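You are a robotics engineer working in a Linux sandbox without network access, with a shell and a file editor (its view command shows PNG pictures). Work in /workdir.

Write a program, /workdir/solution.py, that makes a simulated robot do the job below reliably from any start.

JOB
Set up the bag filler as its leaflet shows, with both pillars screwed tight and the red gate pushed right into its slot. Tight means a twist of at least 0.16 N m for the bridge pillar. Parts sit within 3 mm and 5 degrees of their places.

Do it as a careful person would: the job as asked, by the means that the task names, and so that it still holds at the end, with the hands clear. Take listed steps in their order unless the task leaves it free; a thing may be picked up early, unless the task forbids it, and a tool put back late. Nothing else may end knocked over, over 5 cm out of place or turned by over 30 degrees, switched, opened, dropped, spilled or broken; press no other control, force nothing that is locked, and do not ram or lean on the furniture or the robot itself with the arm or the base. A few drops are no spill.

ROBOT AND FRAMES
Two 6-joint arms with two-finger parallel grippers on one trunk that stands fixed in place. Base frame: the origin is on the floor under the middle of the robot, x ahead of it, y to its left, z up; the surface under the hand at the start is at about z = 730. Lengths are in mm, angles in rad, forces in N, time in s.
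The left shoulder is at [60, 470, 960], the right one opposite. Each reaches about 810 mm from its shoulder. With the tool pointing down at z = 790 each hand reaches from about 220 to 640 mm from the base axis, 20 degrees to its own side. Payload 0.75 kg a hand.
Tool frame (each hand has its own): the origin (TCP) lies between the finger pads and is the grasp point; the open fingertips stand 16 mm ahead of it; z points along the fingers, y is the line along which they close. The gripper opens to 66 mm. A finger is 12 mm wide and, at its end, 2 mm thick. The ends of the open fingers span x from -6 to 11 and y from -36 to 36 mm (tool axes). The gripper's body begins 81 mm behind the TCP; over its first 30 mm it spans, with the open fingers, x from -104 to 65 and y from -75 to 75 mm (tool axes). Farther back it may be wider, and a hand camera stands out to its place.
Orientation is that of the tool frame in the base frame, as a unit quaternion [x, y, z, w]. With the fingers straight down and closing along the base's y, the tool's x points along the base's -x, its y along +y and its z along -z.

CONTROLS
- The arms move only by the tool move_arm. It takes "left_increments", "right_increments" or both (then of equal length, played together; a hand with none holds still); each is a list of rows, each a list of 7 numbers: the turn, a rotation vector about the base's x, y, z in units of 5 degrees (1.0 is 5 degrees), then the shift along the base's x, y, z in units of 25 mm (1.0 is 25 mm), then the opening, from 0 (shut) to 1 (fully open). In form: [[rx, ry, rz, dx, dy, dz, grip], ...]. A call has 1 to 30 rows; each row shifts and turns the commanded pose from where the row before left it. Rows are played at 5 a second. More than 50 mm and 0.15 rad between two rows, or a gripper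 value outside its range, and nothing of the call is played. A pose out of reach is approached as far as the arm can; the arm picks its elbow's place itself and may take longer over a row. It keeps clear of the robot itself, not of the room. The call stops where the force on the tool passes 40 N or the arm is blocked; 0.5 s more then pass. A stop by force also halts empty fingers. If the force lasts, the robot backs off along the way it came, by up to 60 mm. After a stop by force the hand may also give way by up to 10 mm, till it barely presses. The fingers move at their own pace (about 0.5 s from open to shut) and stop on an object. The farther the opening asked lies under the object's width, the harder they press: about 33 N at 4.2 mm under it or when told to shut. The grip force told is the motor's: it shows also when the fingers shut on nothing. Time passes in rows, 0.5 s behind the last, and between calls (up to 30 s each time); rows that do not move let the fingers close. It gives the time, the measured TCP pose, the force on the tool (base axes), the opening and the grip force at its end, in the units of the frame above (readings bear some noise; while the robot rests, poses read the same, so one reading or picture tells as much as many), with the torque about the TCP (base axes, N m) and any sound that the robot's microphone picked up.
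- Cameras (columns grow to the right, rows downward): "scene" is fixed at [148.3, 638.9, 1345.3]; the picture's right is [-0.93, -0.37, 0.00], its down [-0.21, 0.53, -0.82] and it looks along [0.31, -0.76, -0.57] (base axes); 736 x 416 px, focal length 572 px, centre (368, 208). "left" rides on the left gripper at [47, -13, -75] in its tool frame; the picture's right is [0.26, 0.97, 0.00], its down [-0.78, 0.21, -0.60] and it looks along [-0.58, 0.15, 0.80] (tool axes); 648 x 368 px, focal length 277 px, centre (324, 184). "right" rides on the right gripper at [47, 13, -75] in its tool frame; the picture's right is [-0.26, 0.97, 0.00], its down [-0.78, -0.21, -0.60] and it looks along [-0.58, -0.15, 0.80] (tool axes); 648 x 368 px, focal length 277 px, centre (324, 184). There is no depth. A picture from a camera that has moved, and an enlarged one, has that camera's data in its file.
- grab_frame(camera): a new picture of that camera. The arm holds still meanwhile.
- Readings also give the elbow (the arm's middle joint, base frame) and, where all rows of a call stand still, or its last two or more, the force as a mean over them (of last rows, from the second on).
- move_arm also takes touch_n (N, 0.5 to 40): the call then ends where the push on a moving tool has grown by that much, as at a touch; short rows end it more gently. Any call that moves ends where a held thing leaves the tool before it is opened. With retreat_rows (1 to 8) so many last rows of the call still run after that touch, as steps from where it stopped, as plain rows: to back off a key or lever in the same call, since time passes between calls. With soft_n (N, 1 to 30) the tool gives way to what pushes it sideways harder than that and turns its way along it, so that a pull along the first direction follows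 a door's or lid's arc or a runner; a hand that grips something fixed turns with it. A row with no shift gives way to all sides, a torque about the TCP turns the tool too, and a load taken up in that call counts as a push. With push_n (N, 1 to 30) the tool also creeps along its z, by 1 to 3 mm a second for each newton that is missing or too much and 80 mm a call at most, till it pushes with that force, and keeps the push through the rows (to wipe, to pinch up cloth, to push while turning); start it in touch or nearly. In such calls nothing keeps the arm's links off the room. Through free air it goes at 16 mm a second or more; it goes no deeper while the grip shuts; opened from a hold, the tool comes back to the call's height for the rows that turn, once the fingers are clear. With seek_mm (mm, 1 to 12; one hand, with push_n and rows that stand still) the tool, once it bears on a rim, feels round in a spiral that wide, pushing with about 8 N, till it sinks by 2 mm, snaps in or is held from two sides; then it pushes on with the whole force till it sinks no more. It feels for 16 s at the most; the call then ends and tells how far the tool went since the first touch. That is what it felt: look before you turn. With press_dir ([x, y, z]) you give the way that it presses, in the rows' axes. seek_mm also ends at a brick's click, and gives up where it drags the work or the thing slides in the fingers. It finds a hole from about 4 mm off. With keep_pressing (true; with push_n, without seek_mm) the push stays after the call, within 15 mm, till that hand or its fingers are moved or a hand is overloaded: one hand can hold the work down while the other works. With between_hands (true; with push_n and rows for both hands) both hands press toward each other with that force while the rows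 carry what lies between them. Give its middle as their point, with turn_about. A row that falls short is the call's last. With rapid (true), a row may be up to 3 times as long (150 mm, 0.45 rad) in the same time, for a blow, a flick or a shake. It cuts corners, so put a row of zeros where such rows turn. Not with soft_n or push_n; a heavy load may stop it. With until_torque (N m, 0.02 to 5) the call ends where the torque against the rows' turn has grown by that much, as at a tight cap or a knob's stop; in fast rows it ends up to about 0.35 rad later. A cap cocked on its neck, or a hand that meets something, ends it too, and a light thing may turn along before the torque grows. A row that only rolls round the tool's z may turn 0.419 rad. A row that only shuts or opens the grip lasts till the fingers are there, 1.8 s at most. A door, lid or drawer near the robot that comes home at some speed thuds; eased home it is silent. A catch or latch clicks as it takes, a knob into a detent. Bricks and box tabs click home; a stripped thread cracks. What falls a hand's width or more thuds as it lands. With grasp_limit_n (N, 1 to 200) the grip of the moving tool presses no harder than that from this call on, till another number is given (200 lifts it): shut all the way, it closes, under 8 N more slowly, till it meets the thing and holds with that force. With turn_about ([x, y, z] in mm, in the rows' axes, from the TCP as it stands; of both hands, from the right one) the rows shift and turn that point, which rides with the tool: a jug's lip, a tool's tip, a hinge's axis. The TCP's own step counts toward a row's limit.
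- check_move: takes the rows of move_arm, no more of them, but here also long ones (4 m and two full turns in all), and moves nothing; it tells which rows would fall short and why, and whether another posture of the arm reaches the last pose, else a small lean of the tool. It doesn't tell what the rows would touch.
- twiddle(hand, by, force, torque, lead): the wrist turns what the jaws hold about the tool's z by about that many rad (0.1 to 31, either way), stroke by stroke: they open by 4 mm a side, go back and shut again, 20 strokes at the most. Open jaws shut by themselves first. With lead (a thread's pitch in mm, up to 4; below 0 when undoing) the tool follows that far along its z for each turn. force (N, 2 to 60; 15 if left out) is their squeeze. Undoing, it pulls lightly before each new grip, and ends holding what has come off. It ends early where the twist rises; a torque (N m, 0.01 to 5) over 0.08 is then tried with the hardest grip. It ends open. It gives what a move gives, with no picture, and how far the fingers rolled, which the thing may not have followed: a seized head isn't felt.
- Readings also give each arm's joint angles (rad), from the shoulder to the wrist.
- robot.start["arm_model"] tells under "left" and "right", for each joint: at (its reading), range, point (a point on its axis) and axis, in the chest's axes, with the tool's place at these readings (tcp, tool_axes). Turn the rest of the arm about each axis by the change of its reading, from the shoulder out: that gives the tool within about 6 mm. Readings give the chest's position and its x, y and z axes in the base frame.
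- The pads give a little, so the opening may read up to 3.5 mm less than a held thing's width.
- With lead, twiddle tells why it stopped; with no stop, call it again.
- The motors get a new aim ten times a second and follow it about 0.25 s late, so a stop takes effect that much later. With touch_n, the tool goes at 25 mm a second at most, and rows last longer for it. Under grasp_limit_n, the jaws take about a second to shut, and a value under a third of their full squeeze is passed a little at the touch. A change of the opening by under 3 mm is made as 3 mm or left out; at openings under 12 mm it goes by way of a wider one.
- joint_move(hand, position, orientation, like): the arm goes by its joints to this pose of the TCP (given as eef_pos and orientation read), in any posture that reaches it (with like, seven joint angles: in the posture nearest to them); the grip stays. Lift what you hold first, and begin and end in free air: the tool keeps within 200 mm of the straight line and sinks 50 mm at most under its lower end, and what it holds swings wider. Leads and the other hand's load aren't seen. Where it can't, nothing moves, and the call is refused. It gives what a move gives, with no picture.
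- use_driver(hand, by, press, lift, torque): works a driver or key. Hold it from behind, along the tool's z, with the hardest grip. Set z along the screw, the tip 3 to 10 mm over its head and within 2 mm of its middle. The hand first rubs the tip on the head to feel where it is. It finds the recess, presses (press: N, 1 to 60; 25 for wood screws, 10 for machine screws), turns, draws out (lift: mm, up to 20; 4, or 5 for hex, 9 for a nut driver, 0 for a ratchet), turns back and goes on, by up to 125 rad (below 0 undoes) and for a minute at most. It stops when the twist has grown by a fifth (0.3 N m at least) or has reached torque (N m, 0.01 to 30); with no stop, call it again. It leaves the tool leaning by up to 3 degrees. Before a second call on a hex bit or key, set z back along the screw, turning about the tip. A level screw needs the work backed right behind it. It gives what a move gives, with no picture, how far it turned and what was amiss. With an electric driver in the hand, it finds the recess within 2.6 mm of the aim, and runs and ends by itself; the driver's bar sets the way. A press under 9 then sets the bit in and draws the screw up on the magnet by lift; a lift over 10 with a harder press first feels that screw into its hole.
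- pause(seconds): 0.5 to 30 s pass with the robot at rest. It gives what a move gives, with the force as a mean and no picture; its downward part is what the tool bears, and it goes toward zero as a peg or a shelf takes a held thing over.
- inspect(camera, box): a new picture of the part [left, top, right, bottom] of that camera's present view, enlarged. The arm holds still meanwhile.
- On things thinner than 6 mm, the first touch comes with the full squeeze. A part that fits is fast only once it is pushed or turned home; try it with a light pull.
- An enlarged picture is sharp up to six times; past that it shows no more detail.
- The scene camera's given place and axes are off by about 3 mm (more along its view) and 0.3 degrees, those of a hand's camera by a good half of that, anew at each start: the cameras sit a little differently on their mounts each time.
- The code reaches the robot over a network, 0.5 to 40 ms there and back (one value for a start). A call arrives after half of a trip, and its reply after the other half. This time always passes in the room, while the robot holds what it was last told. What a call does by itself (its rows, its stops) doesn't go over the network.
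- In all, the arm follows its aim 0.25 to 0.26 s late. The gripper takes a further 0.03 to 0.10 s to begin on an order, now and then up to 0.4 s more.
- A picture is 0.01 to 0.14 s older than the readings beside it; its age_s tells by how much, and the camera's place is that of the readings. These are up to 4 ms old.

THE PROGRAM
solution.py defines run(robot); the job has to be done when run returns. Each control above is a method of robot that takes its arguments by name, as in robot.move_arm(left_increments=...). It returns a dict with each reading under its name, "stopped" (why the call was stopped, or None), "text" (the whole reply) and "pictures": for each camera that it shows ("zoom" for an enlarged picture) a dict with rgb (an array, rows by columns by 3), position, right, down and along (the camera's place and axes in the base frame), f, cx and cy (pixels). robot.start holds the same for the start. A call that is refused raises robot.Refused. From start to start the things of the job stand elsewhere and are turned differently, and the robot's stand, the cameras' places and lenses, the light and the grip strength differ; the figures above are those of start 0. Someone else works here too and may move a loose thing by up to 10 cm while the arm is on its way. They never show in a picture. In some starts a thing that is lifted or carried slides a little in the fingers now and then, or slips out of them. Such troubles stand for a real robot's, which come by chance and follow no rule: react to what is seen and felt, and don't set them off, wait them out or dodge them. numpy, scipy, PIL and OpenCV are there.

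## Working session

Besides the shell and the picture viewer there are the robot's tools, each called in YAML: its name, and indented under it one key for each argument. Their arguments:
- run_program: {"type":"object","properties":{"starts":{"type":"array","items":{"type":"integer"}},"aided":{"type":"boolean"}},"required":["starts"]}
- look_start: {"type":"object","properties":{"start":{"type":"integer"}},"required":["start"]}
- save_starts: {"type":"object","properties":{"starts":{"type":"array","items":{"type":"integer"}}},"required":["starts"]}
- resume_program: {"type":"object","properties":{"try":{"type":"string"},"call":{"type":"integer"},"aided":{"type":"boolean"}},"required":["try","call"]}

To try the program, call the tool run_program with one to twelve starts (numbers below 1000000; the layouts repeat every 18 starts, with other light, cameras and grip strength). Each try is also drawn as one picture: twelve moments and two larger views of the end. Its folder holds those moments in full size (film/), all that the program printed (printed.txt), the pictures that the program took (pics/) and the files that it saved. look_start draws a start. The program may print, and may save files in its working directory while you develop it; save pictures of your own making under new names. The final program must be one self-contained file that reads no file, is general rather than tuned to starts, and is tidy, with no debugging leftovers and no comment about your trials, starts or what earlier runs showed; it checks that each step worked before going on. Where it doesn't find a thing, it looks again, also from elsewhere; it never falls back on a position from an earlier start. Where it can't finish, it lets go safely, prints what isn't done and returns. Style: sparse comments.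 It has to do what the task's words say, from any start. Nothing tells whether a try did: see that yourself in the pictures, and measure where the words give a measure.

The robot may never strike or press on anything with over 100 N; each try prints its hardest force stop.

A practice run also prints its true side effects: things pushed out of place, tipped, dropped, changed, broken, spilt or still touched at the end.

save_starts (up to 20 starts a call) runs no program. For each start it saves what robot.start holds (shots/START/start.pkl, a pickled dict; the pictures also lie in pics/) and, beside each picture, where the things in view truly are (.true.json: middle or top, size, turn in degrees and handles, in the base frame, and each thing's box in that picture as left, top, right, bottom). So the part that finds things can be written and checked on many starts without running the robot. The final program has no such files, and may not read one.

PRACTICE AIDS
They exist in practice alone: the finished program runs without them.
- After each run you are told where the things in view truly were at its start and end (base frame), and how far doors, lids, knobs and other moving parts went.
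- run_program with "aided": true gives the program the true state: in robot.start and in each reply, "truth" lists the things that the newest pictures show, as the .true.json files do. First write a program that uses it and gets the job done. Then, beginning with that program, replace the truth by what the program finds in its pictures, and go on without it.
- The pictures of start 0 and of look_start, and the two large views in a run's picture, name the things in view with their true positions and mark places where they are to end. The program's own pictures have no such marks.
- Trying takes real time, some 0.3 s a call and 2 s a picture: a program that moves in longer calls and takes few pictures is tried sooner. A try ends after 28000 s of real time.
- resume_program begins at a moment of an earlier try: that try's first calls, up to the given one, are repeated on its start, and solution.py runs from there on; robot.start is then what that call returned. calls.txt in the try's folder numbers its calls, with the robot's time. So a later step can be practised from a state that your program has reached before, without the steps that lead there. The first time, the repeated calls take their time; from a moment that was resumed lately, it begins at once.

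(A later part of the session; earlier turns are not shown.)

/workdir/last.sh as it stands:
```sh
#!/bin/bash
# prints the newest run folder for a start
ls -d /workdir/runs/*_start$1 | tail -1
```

```bash
cd /workdir && d=$(./last.sh 3); cat $d/mon.txt | cut -c1-190
```

```text
  10 roll     o [  0.0   0.0   0.0   0.0   0.0   2.0] q [0 0 0 0 0 0] [400.2, -127.7, 879.6] [-0.8, -0.9, 0.3] [0.01, 0.01, 0.02]
  11 roll     o [  0.0   0.0   0.0   0.0   0.0   4.0] q [0 0 0 0 0 0] [400.2, -127.7, 879.5] [-0.1, -0.9, 0.2] [0.01, -0.05, 0.0]
  12 roll     o [  0.0   0.0   0.0   0.0   0.0   6.0] q [0 0 0 0 0 8] [400.2, -127.7, 879.5] [0.1, -1.1, 0.1] [0.15, -0.07, 0.0]
  13 roll     o [  0.0   0.0   0.0   0.0   0.0   8.0] q [0 0 0 0 0 8] [400.2, -127.8, 879.5] [0.1, -1.2, 0.6] [0.15, -0.03, -0.04]
  14 roll     o [  0.0   0.0   0.0  -0.0   0.0  10.0] q [0 0 0 0 0 8] [400.2, -127.8, 879.5] [-1.1, -0.7, -0.2] [0.13, -0.04, -0.03]
  15 roll     o [  0.0   0.0   0.0  -0.0   0.0  12.0] q [0 0 0 0 0 8] [400.2, -127.8, 879.4] [-0.7, -0.1, 0.3] [0.13, -0.09, -0.02]
  16 roll     o [  0.0   0.0   0.0  -0.0   0.0  14.0] q [0 0 0 0 0 8] [400.2, -127.8, 879.4] [-0.5, 0.2, 1.1] [0.0, 0.09, -0.03]
  17 roll     o [  0.0   0.0   0.0  -0.0   0.0  16.0] q [0 0 0 5 0 8] [399.3, -127.2, 879.4] [0.7, -0.6, 1.0] [0.02, -0.15, 0.05]
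  18 roll     o [  0.0   0.0   0.0  -0.0   0.0  18.0] q [0 0 2 5 0 8] [399.3, -127.3, 879.3] [-0.4, -0.2, -0.7] [-0.02, -0.09, 0.04]
  19 roll     o [  0.0   0.0   0.0  -0.0   0.0  20.0] q [ 0  0  2  5  0 14] [399.3, -127.3, 879.3] [-0.8, -0.3, -0.1] [0.1, -0.06, -0.03]
  20 roll     o [  0.0   0.0   0.0  -0.0   0.0  22.0] q [ 0  0  2  5  0 14] [399.3, -127.3, 879.3] [-0.1, -0.2, -0.4] [0.14, -0.01, -0.03]
  21 roll     o [  0.0   0.0   0.0  -0.0   0.0  24.0] q [ 0  0  2  5  0 19] [399.3, -127.4, 879.2] [-0.4, -1.0, -0.4] [0.14, -0.06, -0.03]
  22 roll     o [  0.0   0.0   0.0  -0.0   0.0  26.0] q [ 0  0  2  5  0 19] [399.3, -127.4, 879.2] [0.6, 0.2, 0.8] [0.01, 0.04, -0.01]
  23 roll     o [  0.0   0.0   0.0  -0.0   0.0  28.0] q [ 0  2  2  5  0 19] [399.3, -127.4, 879.1] [0.7, 0.1, 0.6] [-0.01, 0.08, -0.05]
  24 roll     o [  0.0   0.0   0.0  -0.0   0.0  30.0] q [ 0  2  2  5  0 24] [399.3, -127.5, 879.1] [-0.1, 0.5, 0.8] [0.03, 0.07, -0.05]
  25 roll     o [  0.0   0.0   0.0  -0.0   0.0  32.0] q [ 0  2  2  5  0 24] [399.3, -127.5, 879.0] [-0.5, 0.9, 0.8] [0.01, 0.06, -0.04]
  26 roll     o [  0.0   0.0   0.0  -0.0   0.0  34.0] q [ 0  2  2  5  0 24] [399.3, -127.6, 879.0] [0.3, -0.3, -0.3] [0.1, -0.05, -0.01]
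  27 roll     o [  0.0   0.0   0.0   0.0   0.0  36.0] q [ 0  2  2  5  0 31] [399.3, -127.6, 878.9] [-0.6, -0.7, 1.2] [0.1, -0.06, 0.01]
  28 roll     o [  0.0   0.0   0.0   0.0   0.0  38.0] q [ 0  2  2  5  2 31] [399.3, -127.6, 878.9] [-0.2, -0.2, 0.0] [0.15, -0.05, 0.0]
  29 roll     o [  0.0   0.0   0.0   0.0   0.0  40.0] q [ 0  2  2  5  2 31] [399.2, -127.7, 878.9] [-0.6, -0.6, 0.8] [0.1, -0.06, 0.0]
  30 roll     o [  0.0   0.0   0.0   0.0   0.0  38.0] q [ 0  2  2  5  2 31] [399.2, -127.7, 878.9] [-0.6, 0.2, -0.4] [0.13, -0.04, -0.04]
  31 roll     o [  0.0   0.0   0.0   0.0   0.0  36.0] q [ 0  2  2  5  2 31] [399.1, -127.6, 878.5] [-0.8, 0.2, 0.0] [0.12, -0.03, -0.04]
  32 roll     o [  0.0   0.0   0.0   0.0   0.0  34.0] q [ 0  2  2  5  2 31] [399.1, -127.7, 878.5] [0.0, 0.1, -0.4] [0.11, -0.07, 0.06]
  33 roll     o [  0.0   0.0   0.0  -0.0   0.0  32.0] q [ 0  2  2  5  2 31] [399.1, -127.7, 878.5] [-0.9, 0.6, -0.1] [0.13, -0.01, -0.01]
  34 roll     o [  0.0   0.0   0.0  -0.0   0.0  30.0] q [ 0  2  2  5  2 31] [399.1, -127.7, 878.5] [-0.9, -0.4, 0.8] [0.14, -0.01, -0.02]
  35 roll     o [  0.0   0.0   0.0  -0.0   0.0  28.0] q [ 0  2  2  5  2 22] [399.1, -127.8, 878.4] [-0.3, -0.5, 0.6] [0.1, -0.14, -0.02]
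  36 roll     o [  0.0   0.0   0.0  -0.0   0.0  26.0] q [ 0  2  2  5  2 22] [399.1, -127.8, 878.4] [0.3, -0.8, 0.5] [0.1, -0.08, 0.02]
  37 roll     o [  0.0   0.0   0.0  -0.0   0.0  24.0] q [ 0  2  2  5  2 22] [399.1, -127.8, 878.4] [-0.7, 0.3, 0.4] [0.13, -0.09, 0.03]
  38 roll     o [  0.0   0.0   0.0  -0.0   0.0  22.0] q [ 0  2  2  5  2 22] [399.1, -127.9, 878.4] [-0.6, 0.1, 0.2] [0.06, -0.11, 0.02]
  39 roll     o [  0.0   0.0   0.0  -0.0   0.0  20.0] q [ 0  2  2  5  2 22] [399.1, -127.9, 878.3] [-1.4, -1.8, 0.0] [0.1, -0.06, -0.03]
  40 roll     o [  0.0   0.0   0.0  -0.0   0.0  18.0] q [ 0  2  2  5  2 12] [399.1, -127.9, 878.3] [0.2, -0.9, -0.1] [0.14, -0.12, -0.03]
  41 roll     o [  0.0   0.0   0.0  -0.0   0.0  16.0] q [ 0  2  2  5  2 12] [399.1, -128.0, 878.3] [-3.0, -3.8, -0.4] [0.16, -0.19, -0.03]
  42 roll     o [  0.0   0.0   0.0  -0.0   0.0  14.0] q [ 0  2  2  5  2 12] [399.1, -128.0, 878.3] [-2.9, -3.2, -0.5] [0.17, -0.18, -0.02]
  43 roll     o [  0.0   0.0   0.0  -0.0   0.0  12.0] q [ 0  2  2  5  4 12] [399.2, -128.0, 878.3] [-4.2, -2.8, 0.3] [0.14, -0.15, -0.05]
  44 roll     o [  0.0   0.0   0.0  -0.0   0.0  10.0] q [ 0  2  2  5  4 12] [399.2, -128.0, 878.4] [-2.9, -4.4, -0.3] [0.15, -0.12, -0.03]
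  45 roll     o [  0.0   0.0   0.0  -0.0   0.0   8.0] q [ 0  2  5  5 -5  7] [399.6, -127.6, 877.5] [1.1, 0.7, 0.4] [0.1, -0.03, 0.01]
  46 roll     o [  0.0   0.0   0.0  -0.0   0.0   6.0] q [ 0  2  5  5 -3  7] [399.4, -127.8, 877.5] [-0.3, -0.5, -0.8] [0.19, -0.11, 0.0]
  47 roll     o [  0.0   0.0   0.0  -0.0   0.0   4.0] q [ 0  2  5  5 -1  7] [399.3, -128.0, 877.5] [-3.3, -3.6, -0.2] [0.19, -0.15, 0.02]
  48 roll     o [  0.0   0.0   0.0  -0.0   0.0   2.0] q [0 2 5 5 2 0] [398.7, -128.7, 877.6] [-4.1, -3.8, -0.3] [0.12, -0.19, -0.01]
  49 roll     o [  0.0   0.0   0.0  -0.0   0.0  -0.0] q [0 2 4 5 2 0] [398.7, -128.7, 877.7] [-3.8, -3.7, -1.3] [0.15, -0.17, 0.03]
  50 roll     o [  0.0   0.0   0.0  -0.0   0.0  -2.0] q [0 2 4 5 2 0] [398.8, -128.6, 877.7] [-4.9, -5.2, -1.5] [0.18, -0.16, -0.02]
  51 roll     o [  0.0   0.0   0.0  -0.0   0.0  -4.0] q [ 0  2  4  5  2 -6] [398.9, -128.5, 877.8] [-0.7, -0.3, 0.7] [-0.15, 0.18, -0.03]
  52 roll     o [  0.0   0.0   0.0  -0.0  -0.0  -6.0] q [ 0  2  4  5  2 -6] [398.9, -128.5, 877.8] [-0.8, -0.6, 1.2] [-0.14, 0.17, -0.01]
  53 roll     o [  0.0   0.0   0.0  -0.0  -0.0  -8.0] q [ 0  2  4  5  0 -6] [399.2, -128.2, 877.8] [2.2, 1.8, 0.6] [-0.12, 0.2, 0.0]
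  54 tang     o [  0.6   0.1  -0.1  -0.1   0.0  -7.3] q [ 0  2  4  5  0 -6] [399.2, -128.3, 877.8] [0.8, 1.5, 0.9] [-0.1, 0.17, -0.01]
  55 tang     o [  1.3   0.1  -0.2  -0.2   0.1  -6.6] q [ 0  2  4  5  0 -6] [399.2, -128.3, 877.8] [1.1, 1.6, 0.7] [-0.11, 0.11, -0.01]
  56 tang     o [  1.9   0.2  -0.3  -0.3   0.1  -5.9] q [ 0  2  4  5  0 -6] [399.2, -128.2, 877.8] [0.3, 0.1, 0.6] [-0.1, 0.12, -0.02]
  57 tang     o [  2.6   0.2  -0.4  -0.3   0.2  -5.3] q [ 0  2  4  5  0 -6] [399.2, -128.2, 877.8] [1.0, -0.6, 0.1] [-0.08, 0.1, -0.04]
  58 tang     o [  3.2   0.3  -0.5  -0.4   0.2  -4.6] q [ 0  2  4  5  0 -6] [399.2, -128.2, 877.8] [0.1, 0.7, 0.3] [-0.1, 0.11, -0.03]
  59 tang     o [  3.9   0.4  -0.6  -0.5   0.2  -3.9] q [ 0  2  4  5  0 -6] [399.2, -128.2, 877.8] [0.6, 1.3, 0.9] [-0.1, 0.14, 0.01]
  60 tang     o [  4.5   0.4  -0.7  -0.6   0.3  -3.2] q [ 0  2  4  5  0 -6] [399.1, -127.9, 877.7] [0.3, -0.4, 0.3] [-0.06, 0.1, 0.02]
  61 tang     o [  5.2   0.5  -0.8  -0.7   0.3  -2.5] q [ 0  2  4  5 -1 -6] [399.1, -127.8, 877.7] [4.5, 3.6, 1.3] [-0.14, 0.19, -0.02]
  62 tang     o [  5.8   0.6  -0.9  -0.8   0.4  -1.8] q [ 2  2  4  5 -1 -6] [398.8, -127.5, 877.6] [2.8, 3.0, -0.2] [-0.13, 0.13, -0.04]
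  63 tang     o [  6.5   0.6  -1.1  -0.9   0.4  -1.1] q [ 2  2  4  5 -1 -4] [398.6, -127.4, 877.6] [-0.2, -1.4, 0.5] [-0.04, 0.1, 0.0]
  64 tang     o [  7.1   0.7  -1.2  -1.0   0.4  -0.5] q [ 2  2  4  5 -1 -4] [398.4, -127.4, 877.6] [-0.5, -1.5, 0.7] [0.01, 0.09, -0.01]
  65 tang     o [  7.8   0.8  -1.3  -1.0   0.5   0.2] q [ 4  2  4  5 -1 -4] [398.1, -127.2, 877.6] [2.5, 2.6, 1.2] [-0.13, 0.2, 0.0]
  66 tang     o [  8.4   0.8  -1.4  -1.1   0.5   0.9] q [ 4  2  5  5 -1 -2] [398.0, -126.7, 877.4] [2.6, 2.3, 0.3] [-0.14, 0.2, 0.0]
  67 tang     o [  9.1   0.9  -1.5  -1.2   0.6   1.6] q [ 4  2  5  5 -1 -2] [397.8, -126.6, 877.4] [-0.4, -1.5, 0.1] [0.0, 0.12, 0.02]
  68 tang     o [  9.7   1.0  -1.6  -1.3   0.6   2.3] q [ 7  2  5  5 -1  1] [396.7, -125.5, 877.5] [3.0, 2.8, 1.0] [-0.14, 0.16, -0.01]
  69 tang     o [ 10.4   1.0  -1.7  -1.4   0.7   3.0] q [ 7  2  5  5 -1  1] [396.6, -125.5, 877.4] [3.3, 1.7, 0.5] [-0.1, 0.13, 0.0]
  70 tang     o [ 11.0   1.1  -1.9  -1.5   0.7   3.7] q [ 7  2  5  5 -1  1] [396.6, -125.6, 877.4] [2.4, 2.6, 0.2] [-0.09, 0.18, 0.01]
  71 tang     o [ 11.6   1.2  -2.0  -1.6   0.8   4.3] q [ 9  2  5  3 -1  1] [396.4, -125.4, 877.4] [-0.3, -0.4, 0.3] [-0.02, 0.08, 0.01]
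  72 tang     o [ 12.3   1.3  -2.1  -1.6   0.8   5.0] q [ 9  2  5  3 -1  1] [396.4, -125.4, 877.4] [0.2, -0.5, 0.2] [-0.03, 0.08, 0.0]
  73 tang     o [ 12.9   1.3  -2.2  -1.7   0.8   5.7] q [ 9  2  5  3 -1  1] [396.4, -125.3, 877.4] [0.2, -1.3, 0.3] [-0.03, 0.07, -0.01]
  74 tang     o [ 12.3   1.3  -2.1  -1.6   0.8   5.0] q [ 9  2  5  3 -1  1] [396.4, -125.3, 877.4] [-0.2, -1.3, 0.0] [-0.03, 0.13, 0.0]
  75 tang     o [ 11.6   1.2  -2.0  -1.6   0.8   4.3] q [ 9  2  5  3 -1  1] [396.4, -125.3, 877.4] [-0.7, 0.1, 0.6] [-0.01, 0.07, -0.01]
  76 tang     o [ 11.0   1.1  -1.9  -1.5   0.7   3.7] q [ 9  2  5  3 -3  1] [396.4, -125.3, 877.4] [-0.8, 0.2, 0.4] [-0.05, 0.08, -0.01]
  77 tang     o [ 10.4   1.0  -1.7  -1.4   0.7   3.0] q [ 9  2  5  3 -3  1] [396.5, -125.2, 877.4] [0.7, 0.2, 0.6] [-0.16, 0.19, 0.03]
  78 tang     o [  9.7   1.0  -1.6  -1.3   0.6   2.3] q [ 9  2  5  3 -3  1] [396.5, -125.2, 877.4] [-0.2, 0.4, 0.4] [-0.14, 0.21, -0.02]
  79 tang     o [  9.1   0.9  -1.5  -1.2   0.6   1.6] q [ 9  2  5  3 -3  1] [396.5, -125.2, 877.4] [2.8, 3.1, 1.4] [-0.11, 0.15, -0.01]
  80 tang     o [  8.4   0.8  -1.4  -1.1   0.5   0.9] q [ 9  2  5  3 -3  1] [396.4, -125.3, 877.3] [3.6, 3.2, 0.9] [-0.1, 0.13, -0.06]
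  81 tang     o [  7.8   0.8  -1.3  -1.0   0.5   0.2] q [ 9  2  5  3 -3  1] [396.4, -125.3, 877.3] [-1.0, 0.1, -0.1] [-0.02, 0.06, -0.05]
  82 tang     o [  7.1   0.7  -1.2  -1.0   0.4  -0.5] q [ 9  2  5  3 -3  1] [396.5, -125.3, 877.3] [-0.6, -0.1, 0.1] [-0.03, 0.08, -0.01]
  83 tang     o [  6.5   0.6  -1.1  -0.9   0.4  -1.1] q [ 9  2  5  3 -3  1] [396.5, -125.3, 877.3] [0.6, 0.3, 0.4] [-0.04, 0.05, -0.04]
  84 tang     o [  5.8   0.6  -0.9  -0.8   0.4  -1.8] q [ 9  2  5  3 -3  1] [396.5, -125.3, 877.3] [2.7, 3.6, 0.7] [-0.11, 0.12, -0.04]
  85 tang     o [  5.2   0.5  -0.8  -0.7   0.3  -2.5] q [ 9  2  5  3 -3  1] [396.5, -125.4, 877.3] [2.5, 2.7, 0.7] [-0.11, 0.12, -0.02]
  86 tang     o [  4.5   0.4  -0.7  -0.6   0.3  -3.2] q [ 7  2  5  3 -3 -2] [396.8, -125.7, 877.2] [0.0, -0.2, -0.9] [-0.07, 0.1, -0.02]
  87 tang     o [  3.9   0.4  -0.6  -0.5   0.2  -3.9] q [ 7  2  5  3 -3 -2] [396.9, -125.8, 877.2] [-0.1, 0.4, 0.4] [-0.02, 0.06, -0.02]
  88 tang     o [  3.2   0.3  -0.5  -0.4   0.2  -4.6] q [ 7  2  5  3 -3 -2] [396.9, -125.8, 877.2] [-0.9, -0.3, 0.9] [-0.04, 0.05, -0.02]
  89 tang     o [  2.6   0.2  -0.4  -0.3   0.2  -5.3] q [ 5  2  5  3 -3 -4] [397.4, -126.5, 877.1] [0.0, -0.5, 0.2] [0.09, -0.08, 0.0]
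  90 tang     o [  1.9   0.2  -0.3  -0.3   0.1  -5.9] q [ 5  2  5  3 -3 -4] [397.4, -126.5, 877.1] [-1.2, -0.5, -0.4] [0.11, -0.07, 0.0]
  91 tang     o [  1.3   0.1  -0.2  -0.2   0.1  -6.6] q [ 5  2  5  3 -3 -4] [397.4, -126.5, 877.1] [-0.6, -0.5, -1.1] [0.06, -0.08, -0.03]
  92 tang     o [  0.6   0.1  -0.1  -0.1   0.0  -7.3] q [ 5  2  5  3 -3 -6] [397.8, -126.8, 877.2] [-1.9, -0.6, -0.4] [0.1, -0.06, 0.0]
  93 tang     o [  0.0   0.0   0.0  -0.0  -0.0  -8.0] q [ 4  2  5  3 -3 -6] [398.1, -127.0, 877.5] [-0.2, -0.4, -1.7] [0.11, -0.07, 0.0]
  94 tang     o [ -0.6  -0.1   0.1   0.1  -0.0  -8.7] q [ 2  2  5  3 -3 -7] [398.4, -127.3, 877.5] [-0.3, -0.1, 0.0] [-0.04, 0.0, -0.03]
  95 tang     o [ -1.3  -0.1   0.2   0.2  -0.1  -9.4] q [ 2  2  5  3 -3 -9] [399.0, -127.4, 877.4] [-0.2, -0.7, -0.6] [-0.04, 0.02, -0.02]
  96 tang     o [ -1.9  -0.2   0.3   0.3  -0.1 -10.1] q [ 2  2  5  3 -3 -9] [399.0, -127.4, 877.4] [-0.3, -0.7, 0.1] [-0.01, 0.01, -0.03]
  97 tang     o [ -2.6  -0.2   0.4   0.3  -0.1 -10.7] q [ 0  2  5  3 -3 -9] [399.4, -127.8, 877.4] [-0.7, 0.8, -0.2] [-0.03, 0.02, -0.01]
  98 rad      o [ -2.6   0.7  -1.2   0.4   0.5 -10.8] q [ 0  2  5  3 -3 -9] [399.4, -127.8, 877.5] [-0.5, -0.9, 0.7] [-0.08, 0.01, 0.01]
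  99 rad      o [ -2.7   1.6  -2.7   0.4   1.1 -10.8] q [ 0  2  5  3 -3 -9] [399.4, -127.8, 877.5] [-0.9, -0.4, 0.0] [-0.02, -0.01, -0.02]
 100 rad      o [ -2.7   2.6  -4.3   0.4   1.7 -10.9] q [ -2   2   5   3  -3 -11] [399.8, -128.4, 877.5] [-4.3, -3.7, -1.2] [0.09, -0.11, -0.01]
 101 rad      o [ -2.8   3.5  -5.8   0.4   2.4 -10.9] q [ -2   2   5   3  -3 -11] [399.8, -128.4, 877.6] [-4.2, -3.3, 0.2] [0.04, -0.1, -0.01]
 102 rad      o [ -2.8   4.4  -7.4   0.4   3.0 -10.9] q [ -2   2   4   3  -3 -11] [399.9, -128.4, 877.6] [-4.8, -4.1, -1.0] [0.15, -0.14, 0.01]
 103 rad      o [ -2.8   5.3  -9.0   0.4   3.6 -11.0] q [ -2   2   4   3  -3 -11] [400.0, -128.3, 877.7] [-5.0, -3.8, -0.3] [0.09, -0.12, 0.01]
 104 rad      o [ -2.9   6.3 -10.5   0.4   4.3 -11.0] q [ -2   2   4   3  -3 -11] [400.1, -128.2, 877.8] [-4.8, -3.7, -1.1] [0.13, -0.1, 0.02]
 105 rad      o [ -2.9   7.2 -12.1   0.4   4.9 -11.1] q [ -2   2  -2   3   0 -11] [401.0, -127.3, 879.2] [-7.3, -6.2, 0.3] [0.16, -0.22, -0.01]
 106 rad      o [ -3.0   8.1 -13.7   0.4   5.5 -11.1] q [ -2   2  -2   3   0 -11] [401.1, -127.3, 879.3] [-6.2, -5.4, -0.3] [0.18, -0.18, -0.02]
 107 rad      o [ -3.0   9.1 -15.2   0.4   6.2 -11.1] q [ -2   4  -3   3   0 -11] [401.1, -127.2, 879.3] [-4.7, -5.1, 0.2] [0.13, -0.17, 0.02]
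 108 rad      o [ -3.0  10.0 -16.8   0.4   6.8 -11.2] q [ -2   4  -3   3   0 -11] [401.3, -127.1, 879.4] [-6.0, -5.9, -0.4] [0.13, -0.16, 0.01]
 109 rad      o [ -3.1  10.9 -18.4   0.4   7.4 -11.2] q [ -2   4  -5   3   0 -11] [401.5, -126.9, 879.7] [-5.6, -5.9, -1.2] [0.14, -0.18, 0.03]
 110 rad      o [ -3.1  11.9 -19.9   0.4   8.1 -11.2] q [ -2   4  -7   3   2 -11] [401.7, -126.7, 879.9] [-6.7, -6.3, -0.8] [0.12, -0.23, 0.01]
 111 rad      o [ -3.1  12.8 -21.5   0.4   8.7 -11.3] q [ -2   4  -7   3   2 -11] [401.8, -126.6, 879.9] [-6.3, -6.5, -1.4] [0.14, -0.19, -0.03]
 112 rad      o [ -3.2  13.8 -23.1   0.4   9.4 -11.3] q [ -2   6  -9   3   2 -11] [401.9, -126.5, 880.0] [-6.2, -6.3, 0.6] [0.16, -0.16, 0.0]
 113 rad      o [ -3.2  14.7 -24.7   0.4  10.0 -11.4] q [ -2   6 -10   3   4 -11] [402.2, -126.5, 879.8] [-6.9, -7.2, -0.6] [0.15, -0.18, -0.02]
 114 rad      o [ -3.3  15.6 -26.3   0.4  10.6 -11.4] q [ -2   9 -16   3   7 -11] [402.9, -125.6, 880.0] [-6.1, -5.4, 0.2] [0.16, -0.17, -0.03]
 115 rad      o [ -3.3  16.6 -27.8   0.4  11.3 -11.4] q [ -2   9 -17   3   7 -11] [403.2, -125.3, 880.1] [-4.4, -2.8, -0.5] [0.15, -0.16, 0.0]
 116 rad      o [ -3.3  17.5 -29.4   0.4  11.9 -11.5] q [ -2  11 -17   3   7 -11] [403.2, -125.3, 880.1] [-3.8, -4.7, -0.1] [0.13, -0.1, 0.02]
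 117 rad      o [ -3.4  18.5 -31.0   0.4  12.6 -11.5] q [ -2  11 -17   3   7 -11] [403.2, -125.3, 880.1] [-4.2, -4.7, 1.1] [0.14, -0.15, 0.02]
 118 rad      o [ -3.3  17.5 -29.4   0.4  11.9 -11.5] q [ -2  11 -19   3   7 -11] [403.3, -125.3, 880.1] [-3.7, -4.6, 0.0] [0.1, -0.09, 0.03]
 119 rad      o [ -3.3  16.6 -27.8   0.4  11.3 -11.4] q [ -2  11 -19   3   7 -11] [403.3, -125.2, 880.1] [-5.1, -3.5, 0.0] [0.08, -0.16, -0.04]
 120 rad      o [ -3.3  15.6 -26.3   0.4  10.6 -11.4] q [ -2  11 -19   3   7 -11] [403.4, -125.2, 880.1] [-3.6, -3.2, 0.5] [0.08, -0.12, 0.02]
 121 rad      o [ -3.2  14.7 -24.7   0.4  10.0 -11.4] q [ -2  11 -19   3   7 -11] [403.4, -125.2, 880.1] [0.0, -0.5, 2.1] [-0.08, 0.14, 0.0]
 122 rad      o [ -3.2  13.8 -23.1   0.4   9.4 -11.3] q [ -2  11 -19   3   7 -11] [403.4, -125.2, 880.0] [-0.1, -1.2, 0.9] [0.03, -0.01, -0.04]
 123 rad      o [ -3.1  12.8 -21.5   0.4   8.7 -11.3] q [ -2  11 -19   3   7 -11] [403.3, -125.3, 879.8] [3.9, 3.7, 1.5] [-0.1, 0.07, 0.03]
 124 rad      o [ -3.1  11.9 -19.9   0.4   8.1 -11.2] q [ -2  11 -17   3   7 -11] [403.1, -125.5, 879.6] [2.8, 2.8, 1.5] [-0.08, 0.11, 0.0]
 125 rad      o [ -3.1  10.9 -18.4   0.4   7.4 -11.2] q [ -2  11 -17   3   7 -11] [403.1, -125.5, 879.6] [-0.2, -0.6, -0.6] [0.03, -0.07, -0.02]
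 126 rad      o [ -3.0  10.0 -16.8   0.4   6.8 -11.2] q [ -2  11 -16   3   7 -11] [402.5, -125.9, 879.1] [2.8, 3.2, 2.3] [-0.15, 0.17, -0.01]
 127 rad      o [ -3.0   9.1 -15.2   0.4   6.2 -11.1] q [ -2  11 -16   3   7 -11] [402.4, -126.0, 879.0] [3.1, 2.9, 1.9] [-0.16, 0.15, -0.01]
 128 rad      o [ -3.0   8.1 -13.7   0.4   5.5 -11.1] q [ -2  11 -14   3   7 -11] [402.4, -126.0, 878.9] [3.6, 3.1, 1.2] [-0.16, 0.15, 0.01]
 129 rad      o [ -2.9   7.2 -12.1   0.4   4.9 -11.1] q [ -2  11 -10   3   6 -11] [401.9, -126.7, 877.7] [4.2, 4.5, 1.6] [-0.16, 0.16, 0.02]
 130 rad      o [ -2.9   6.3 -10.5   0.4   4.3 -11.0] q [ -2  11 -10   3   6 -11] [401.8, -126.8, 877.7] [3.9, 3.7, 0.8] [-0.19, 0.14, 0.0]
 131 rad      o [ -2.8   5.3  -9.0   0.4   3.6 -11.0] q [ -2  11  -9   3   4 -11] [401.7, -126.9, 877.4] [3.3, 4.3, 0.2] [-0.16, 0.19, -0.02]
 132 rad      o [ -2.8   4.4  -7.4   0.4   3.0 -10.9] q [ -2  11  -9   3   4 -11] [401.7, -126.9, 877.2] [5.5, 4.1, 1.2] [-0.17, 0.17, -0.02]
 133 rad      o [ -2.8   3.5  -5.8   0.4   2.4 -10.9] q [ -2  11  -9   3   4 -11] [401.6, -127.0, 877.2] [3.2, 3.9, 0.3] [-0.09, 0.07, 0.02]
 134 rad      o [ -2.7   2.6  -4.3   0.4   1.7 -10.9] q [ -2  11  -3   3   4 -11] [400.5, -128.2, 875.9] [5.5, 5.5, 0.1] [-0.19, 0.15, 0.0]
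 135 rad      o [ -2.7   1.6  -2.7   0.4   1.1 -10.8] q [ -2  11  -3   5   4 -11] [400.4, -128.3, 875.9] [5.5, 5.8, 0.5] [-0.16, 0.17, -0.02]
 136 rad      o [ -2.6   0.7  -1.2   0.4   0.5 -10.8] q [ -2  11   0   5   0 -11] [400.1, -128.4, 875.2] [5.6, 5.7, 0.2] [-0.18, 0.16, -0.02]
 137 rad      o [ -2.6  -0.2   0.4   0.3  -0.1 -10.7] q [ -2  11   0   5   0 -11] [400.1, -128.5, 875.2] [5.5, 4.6, -0.2] [-0.17, 0.14, 0.01]
 138 rad      o [ -2.6  -1.2   1.9   0.3  -0.8 -10.7] q [ -2   9   2   5   0 -11] [399.8, -128.8, 874.8] [6.4, 6.9, -0.7] [-0.17, 0.18, 0.02]
 139 rad      o [ -2.5  -2.1   3.5   0.3  -1.4 -10.7] q [ -2   9   5   5  -1 -11] [399.6, -129.3, 874.2] [6.3, 6.4, -0.4] [-0.17, 0.18, -0.05]
 140 rad      o [ -2.5  -3.0   5.0   0.3  -2.0 -10.6] q [ -2   9   5   5  -1 -11] [399.5, -129.4, 874.2] [6.6, 6.9, -1.0] [-0.18, 0.18, -0.04]
 141 rad      o [ -2.4  -3.9   6.6   0.3  -2.6 -10.6] q [ -2   9   5   5  -1 -11] [399.5, -129.4, 874.2] [6.1, 5.1, -0.3] [-0.19, 0.16, 0.01]
```

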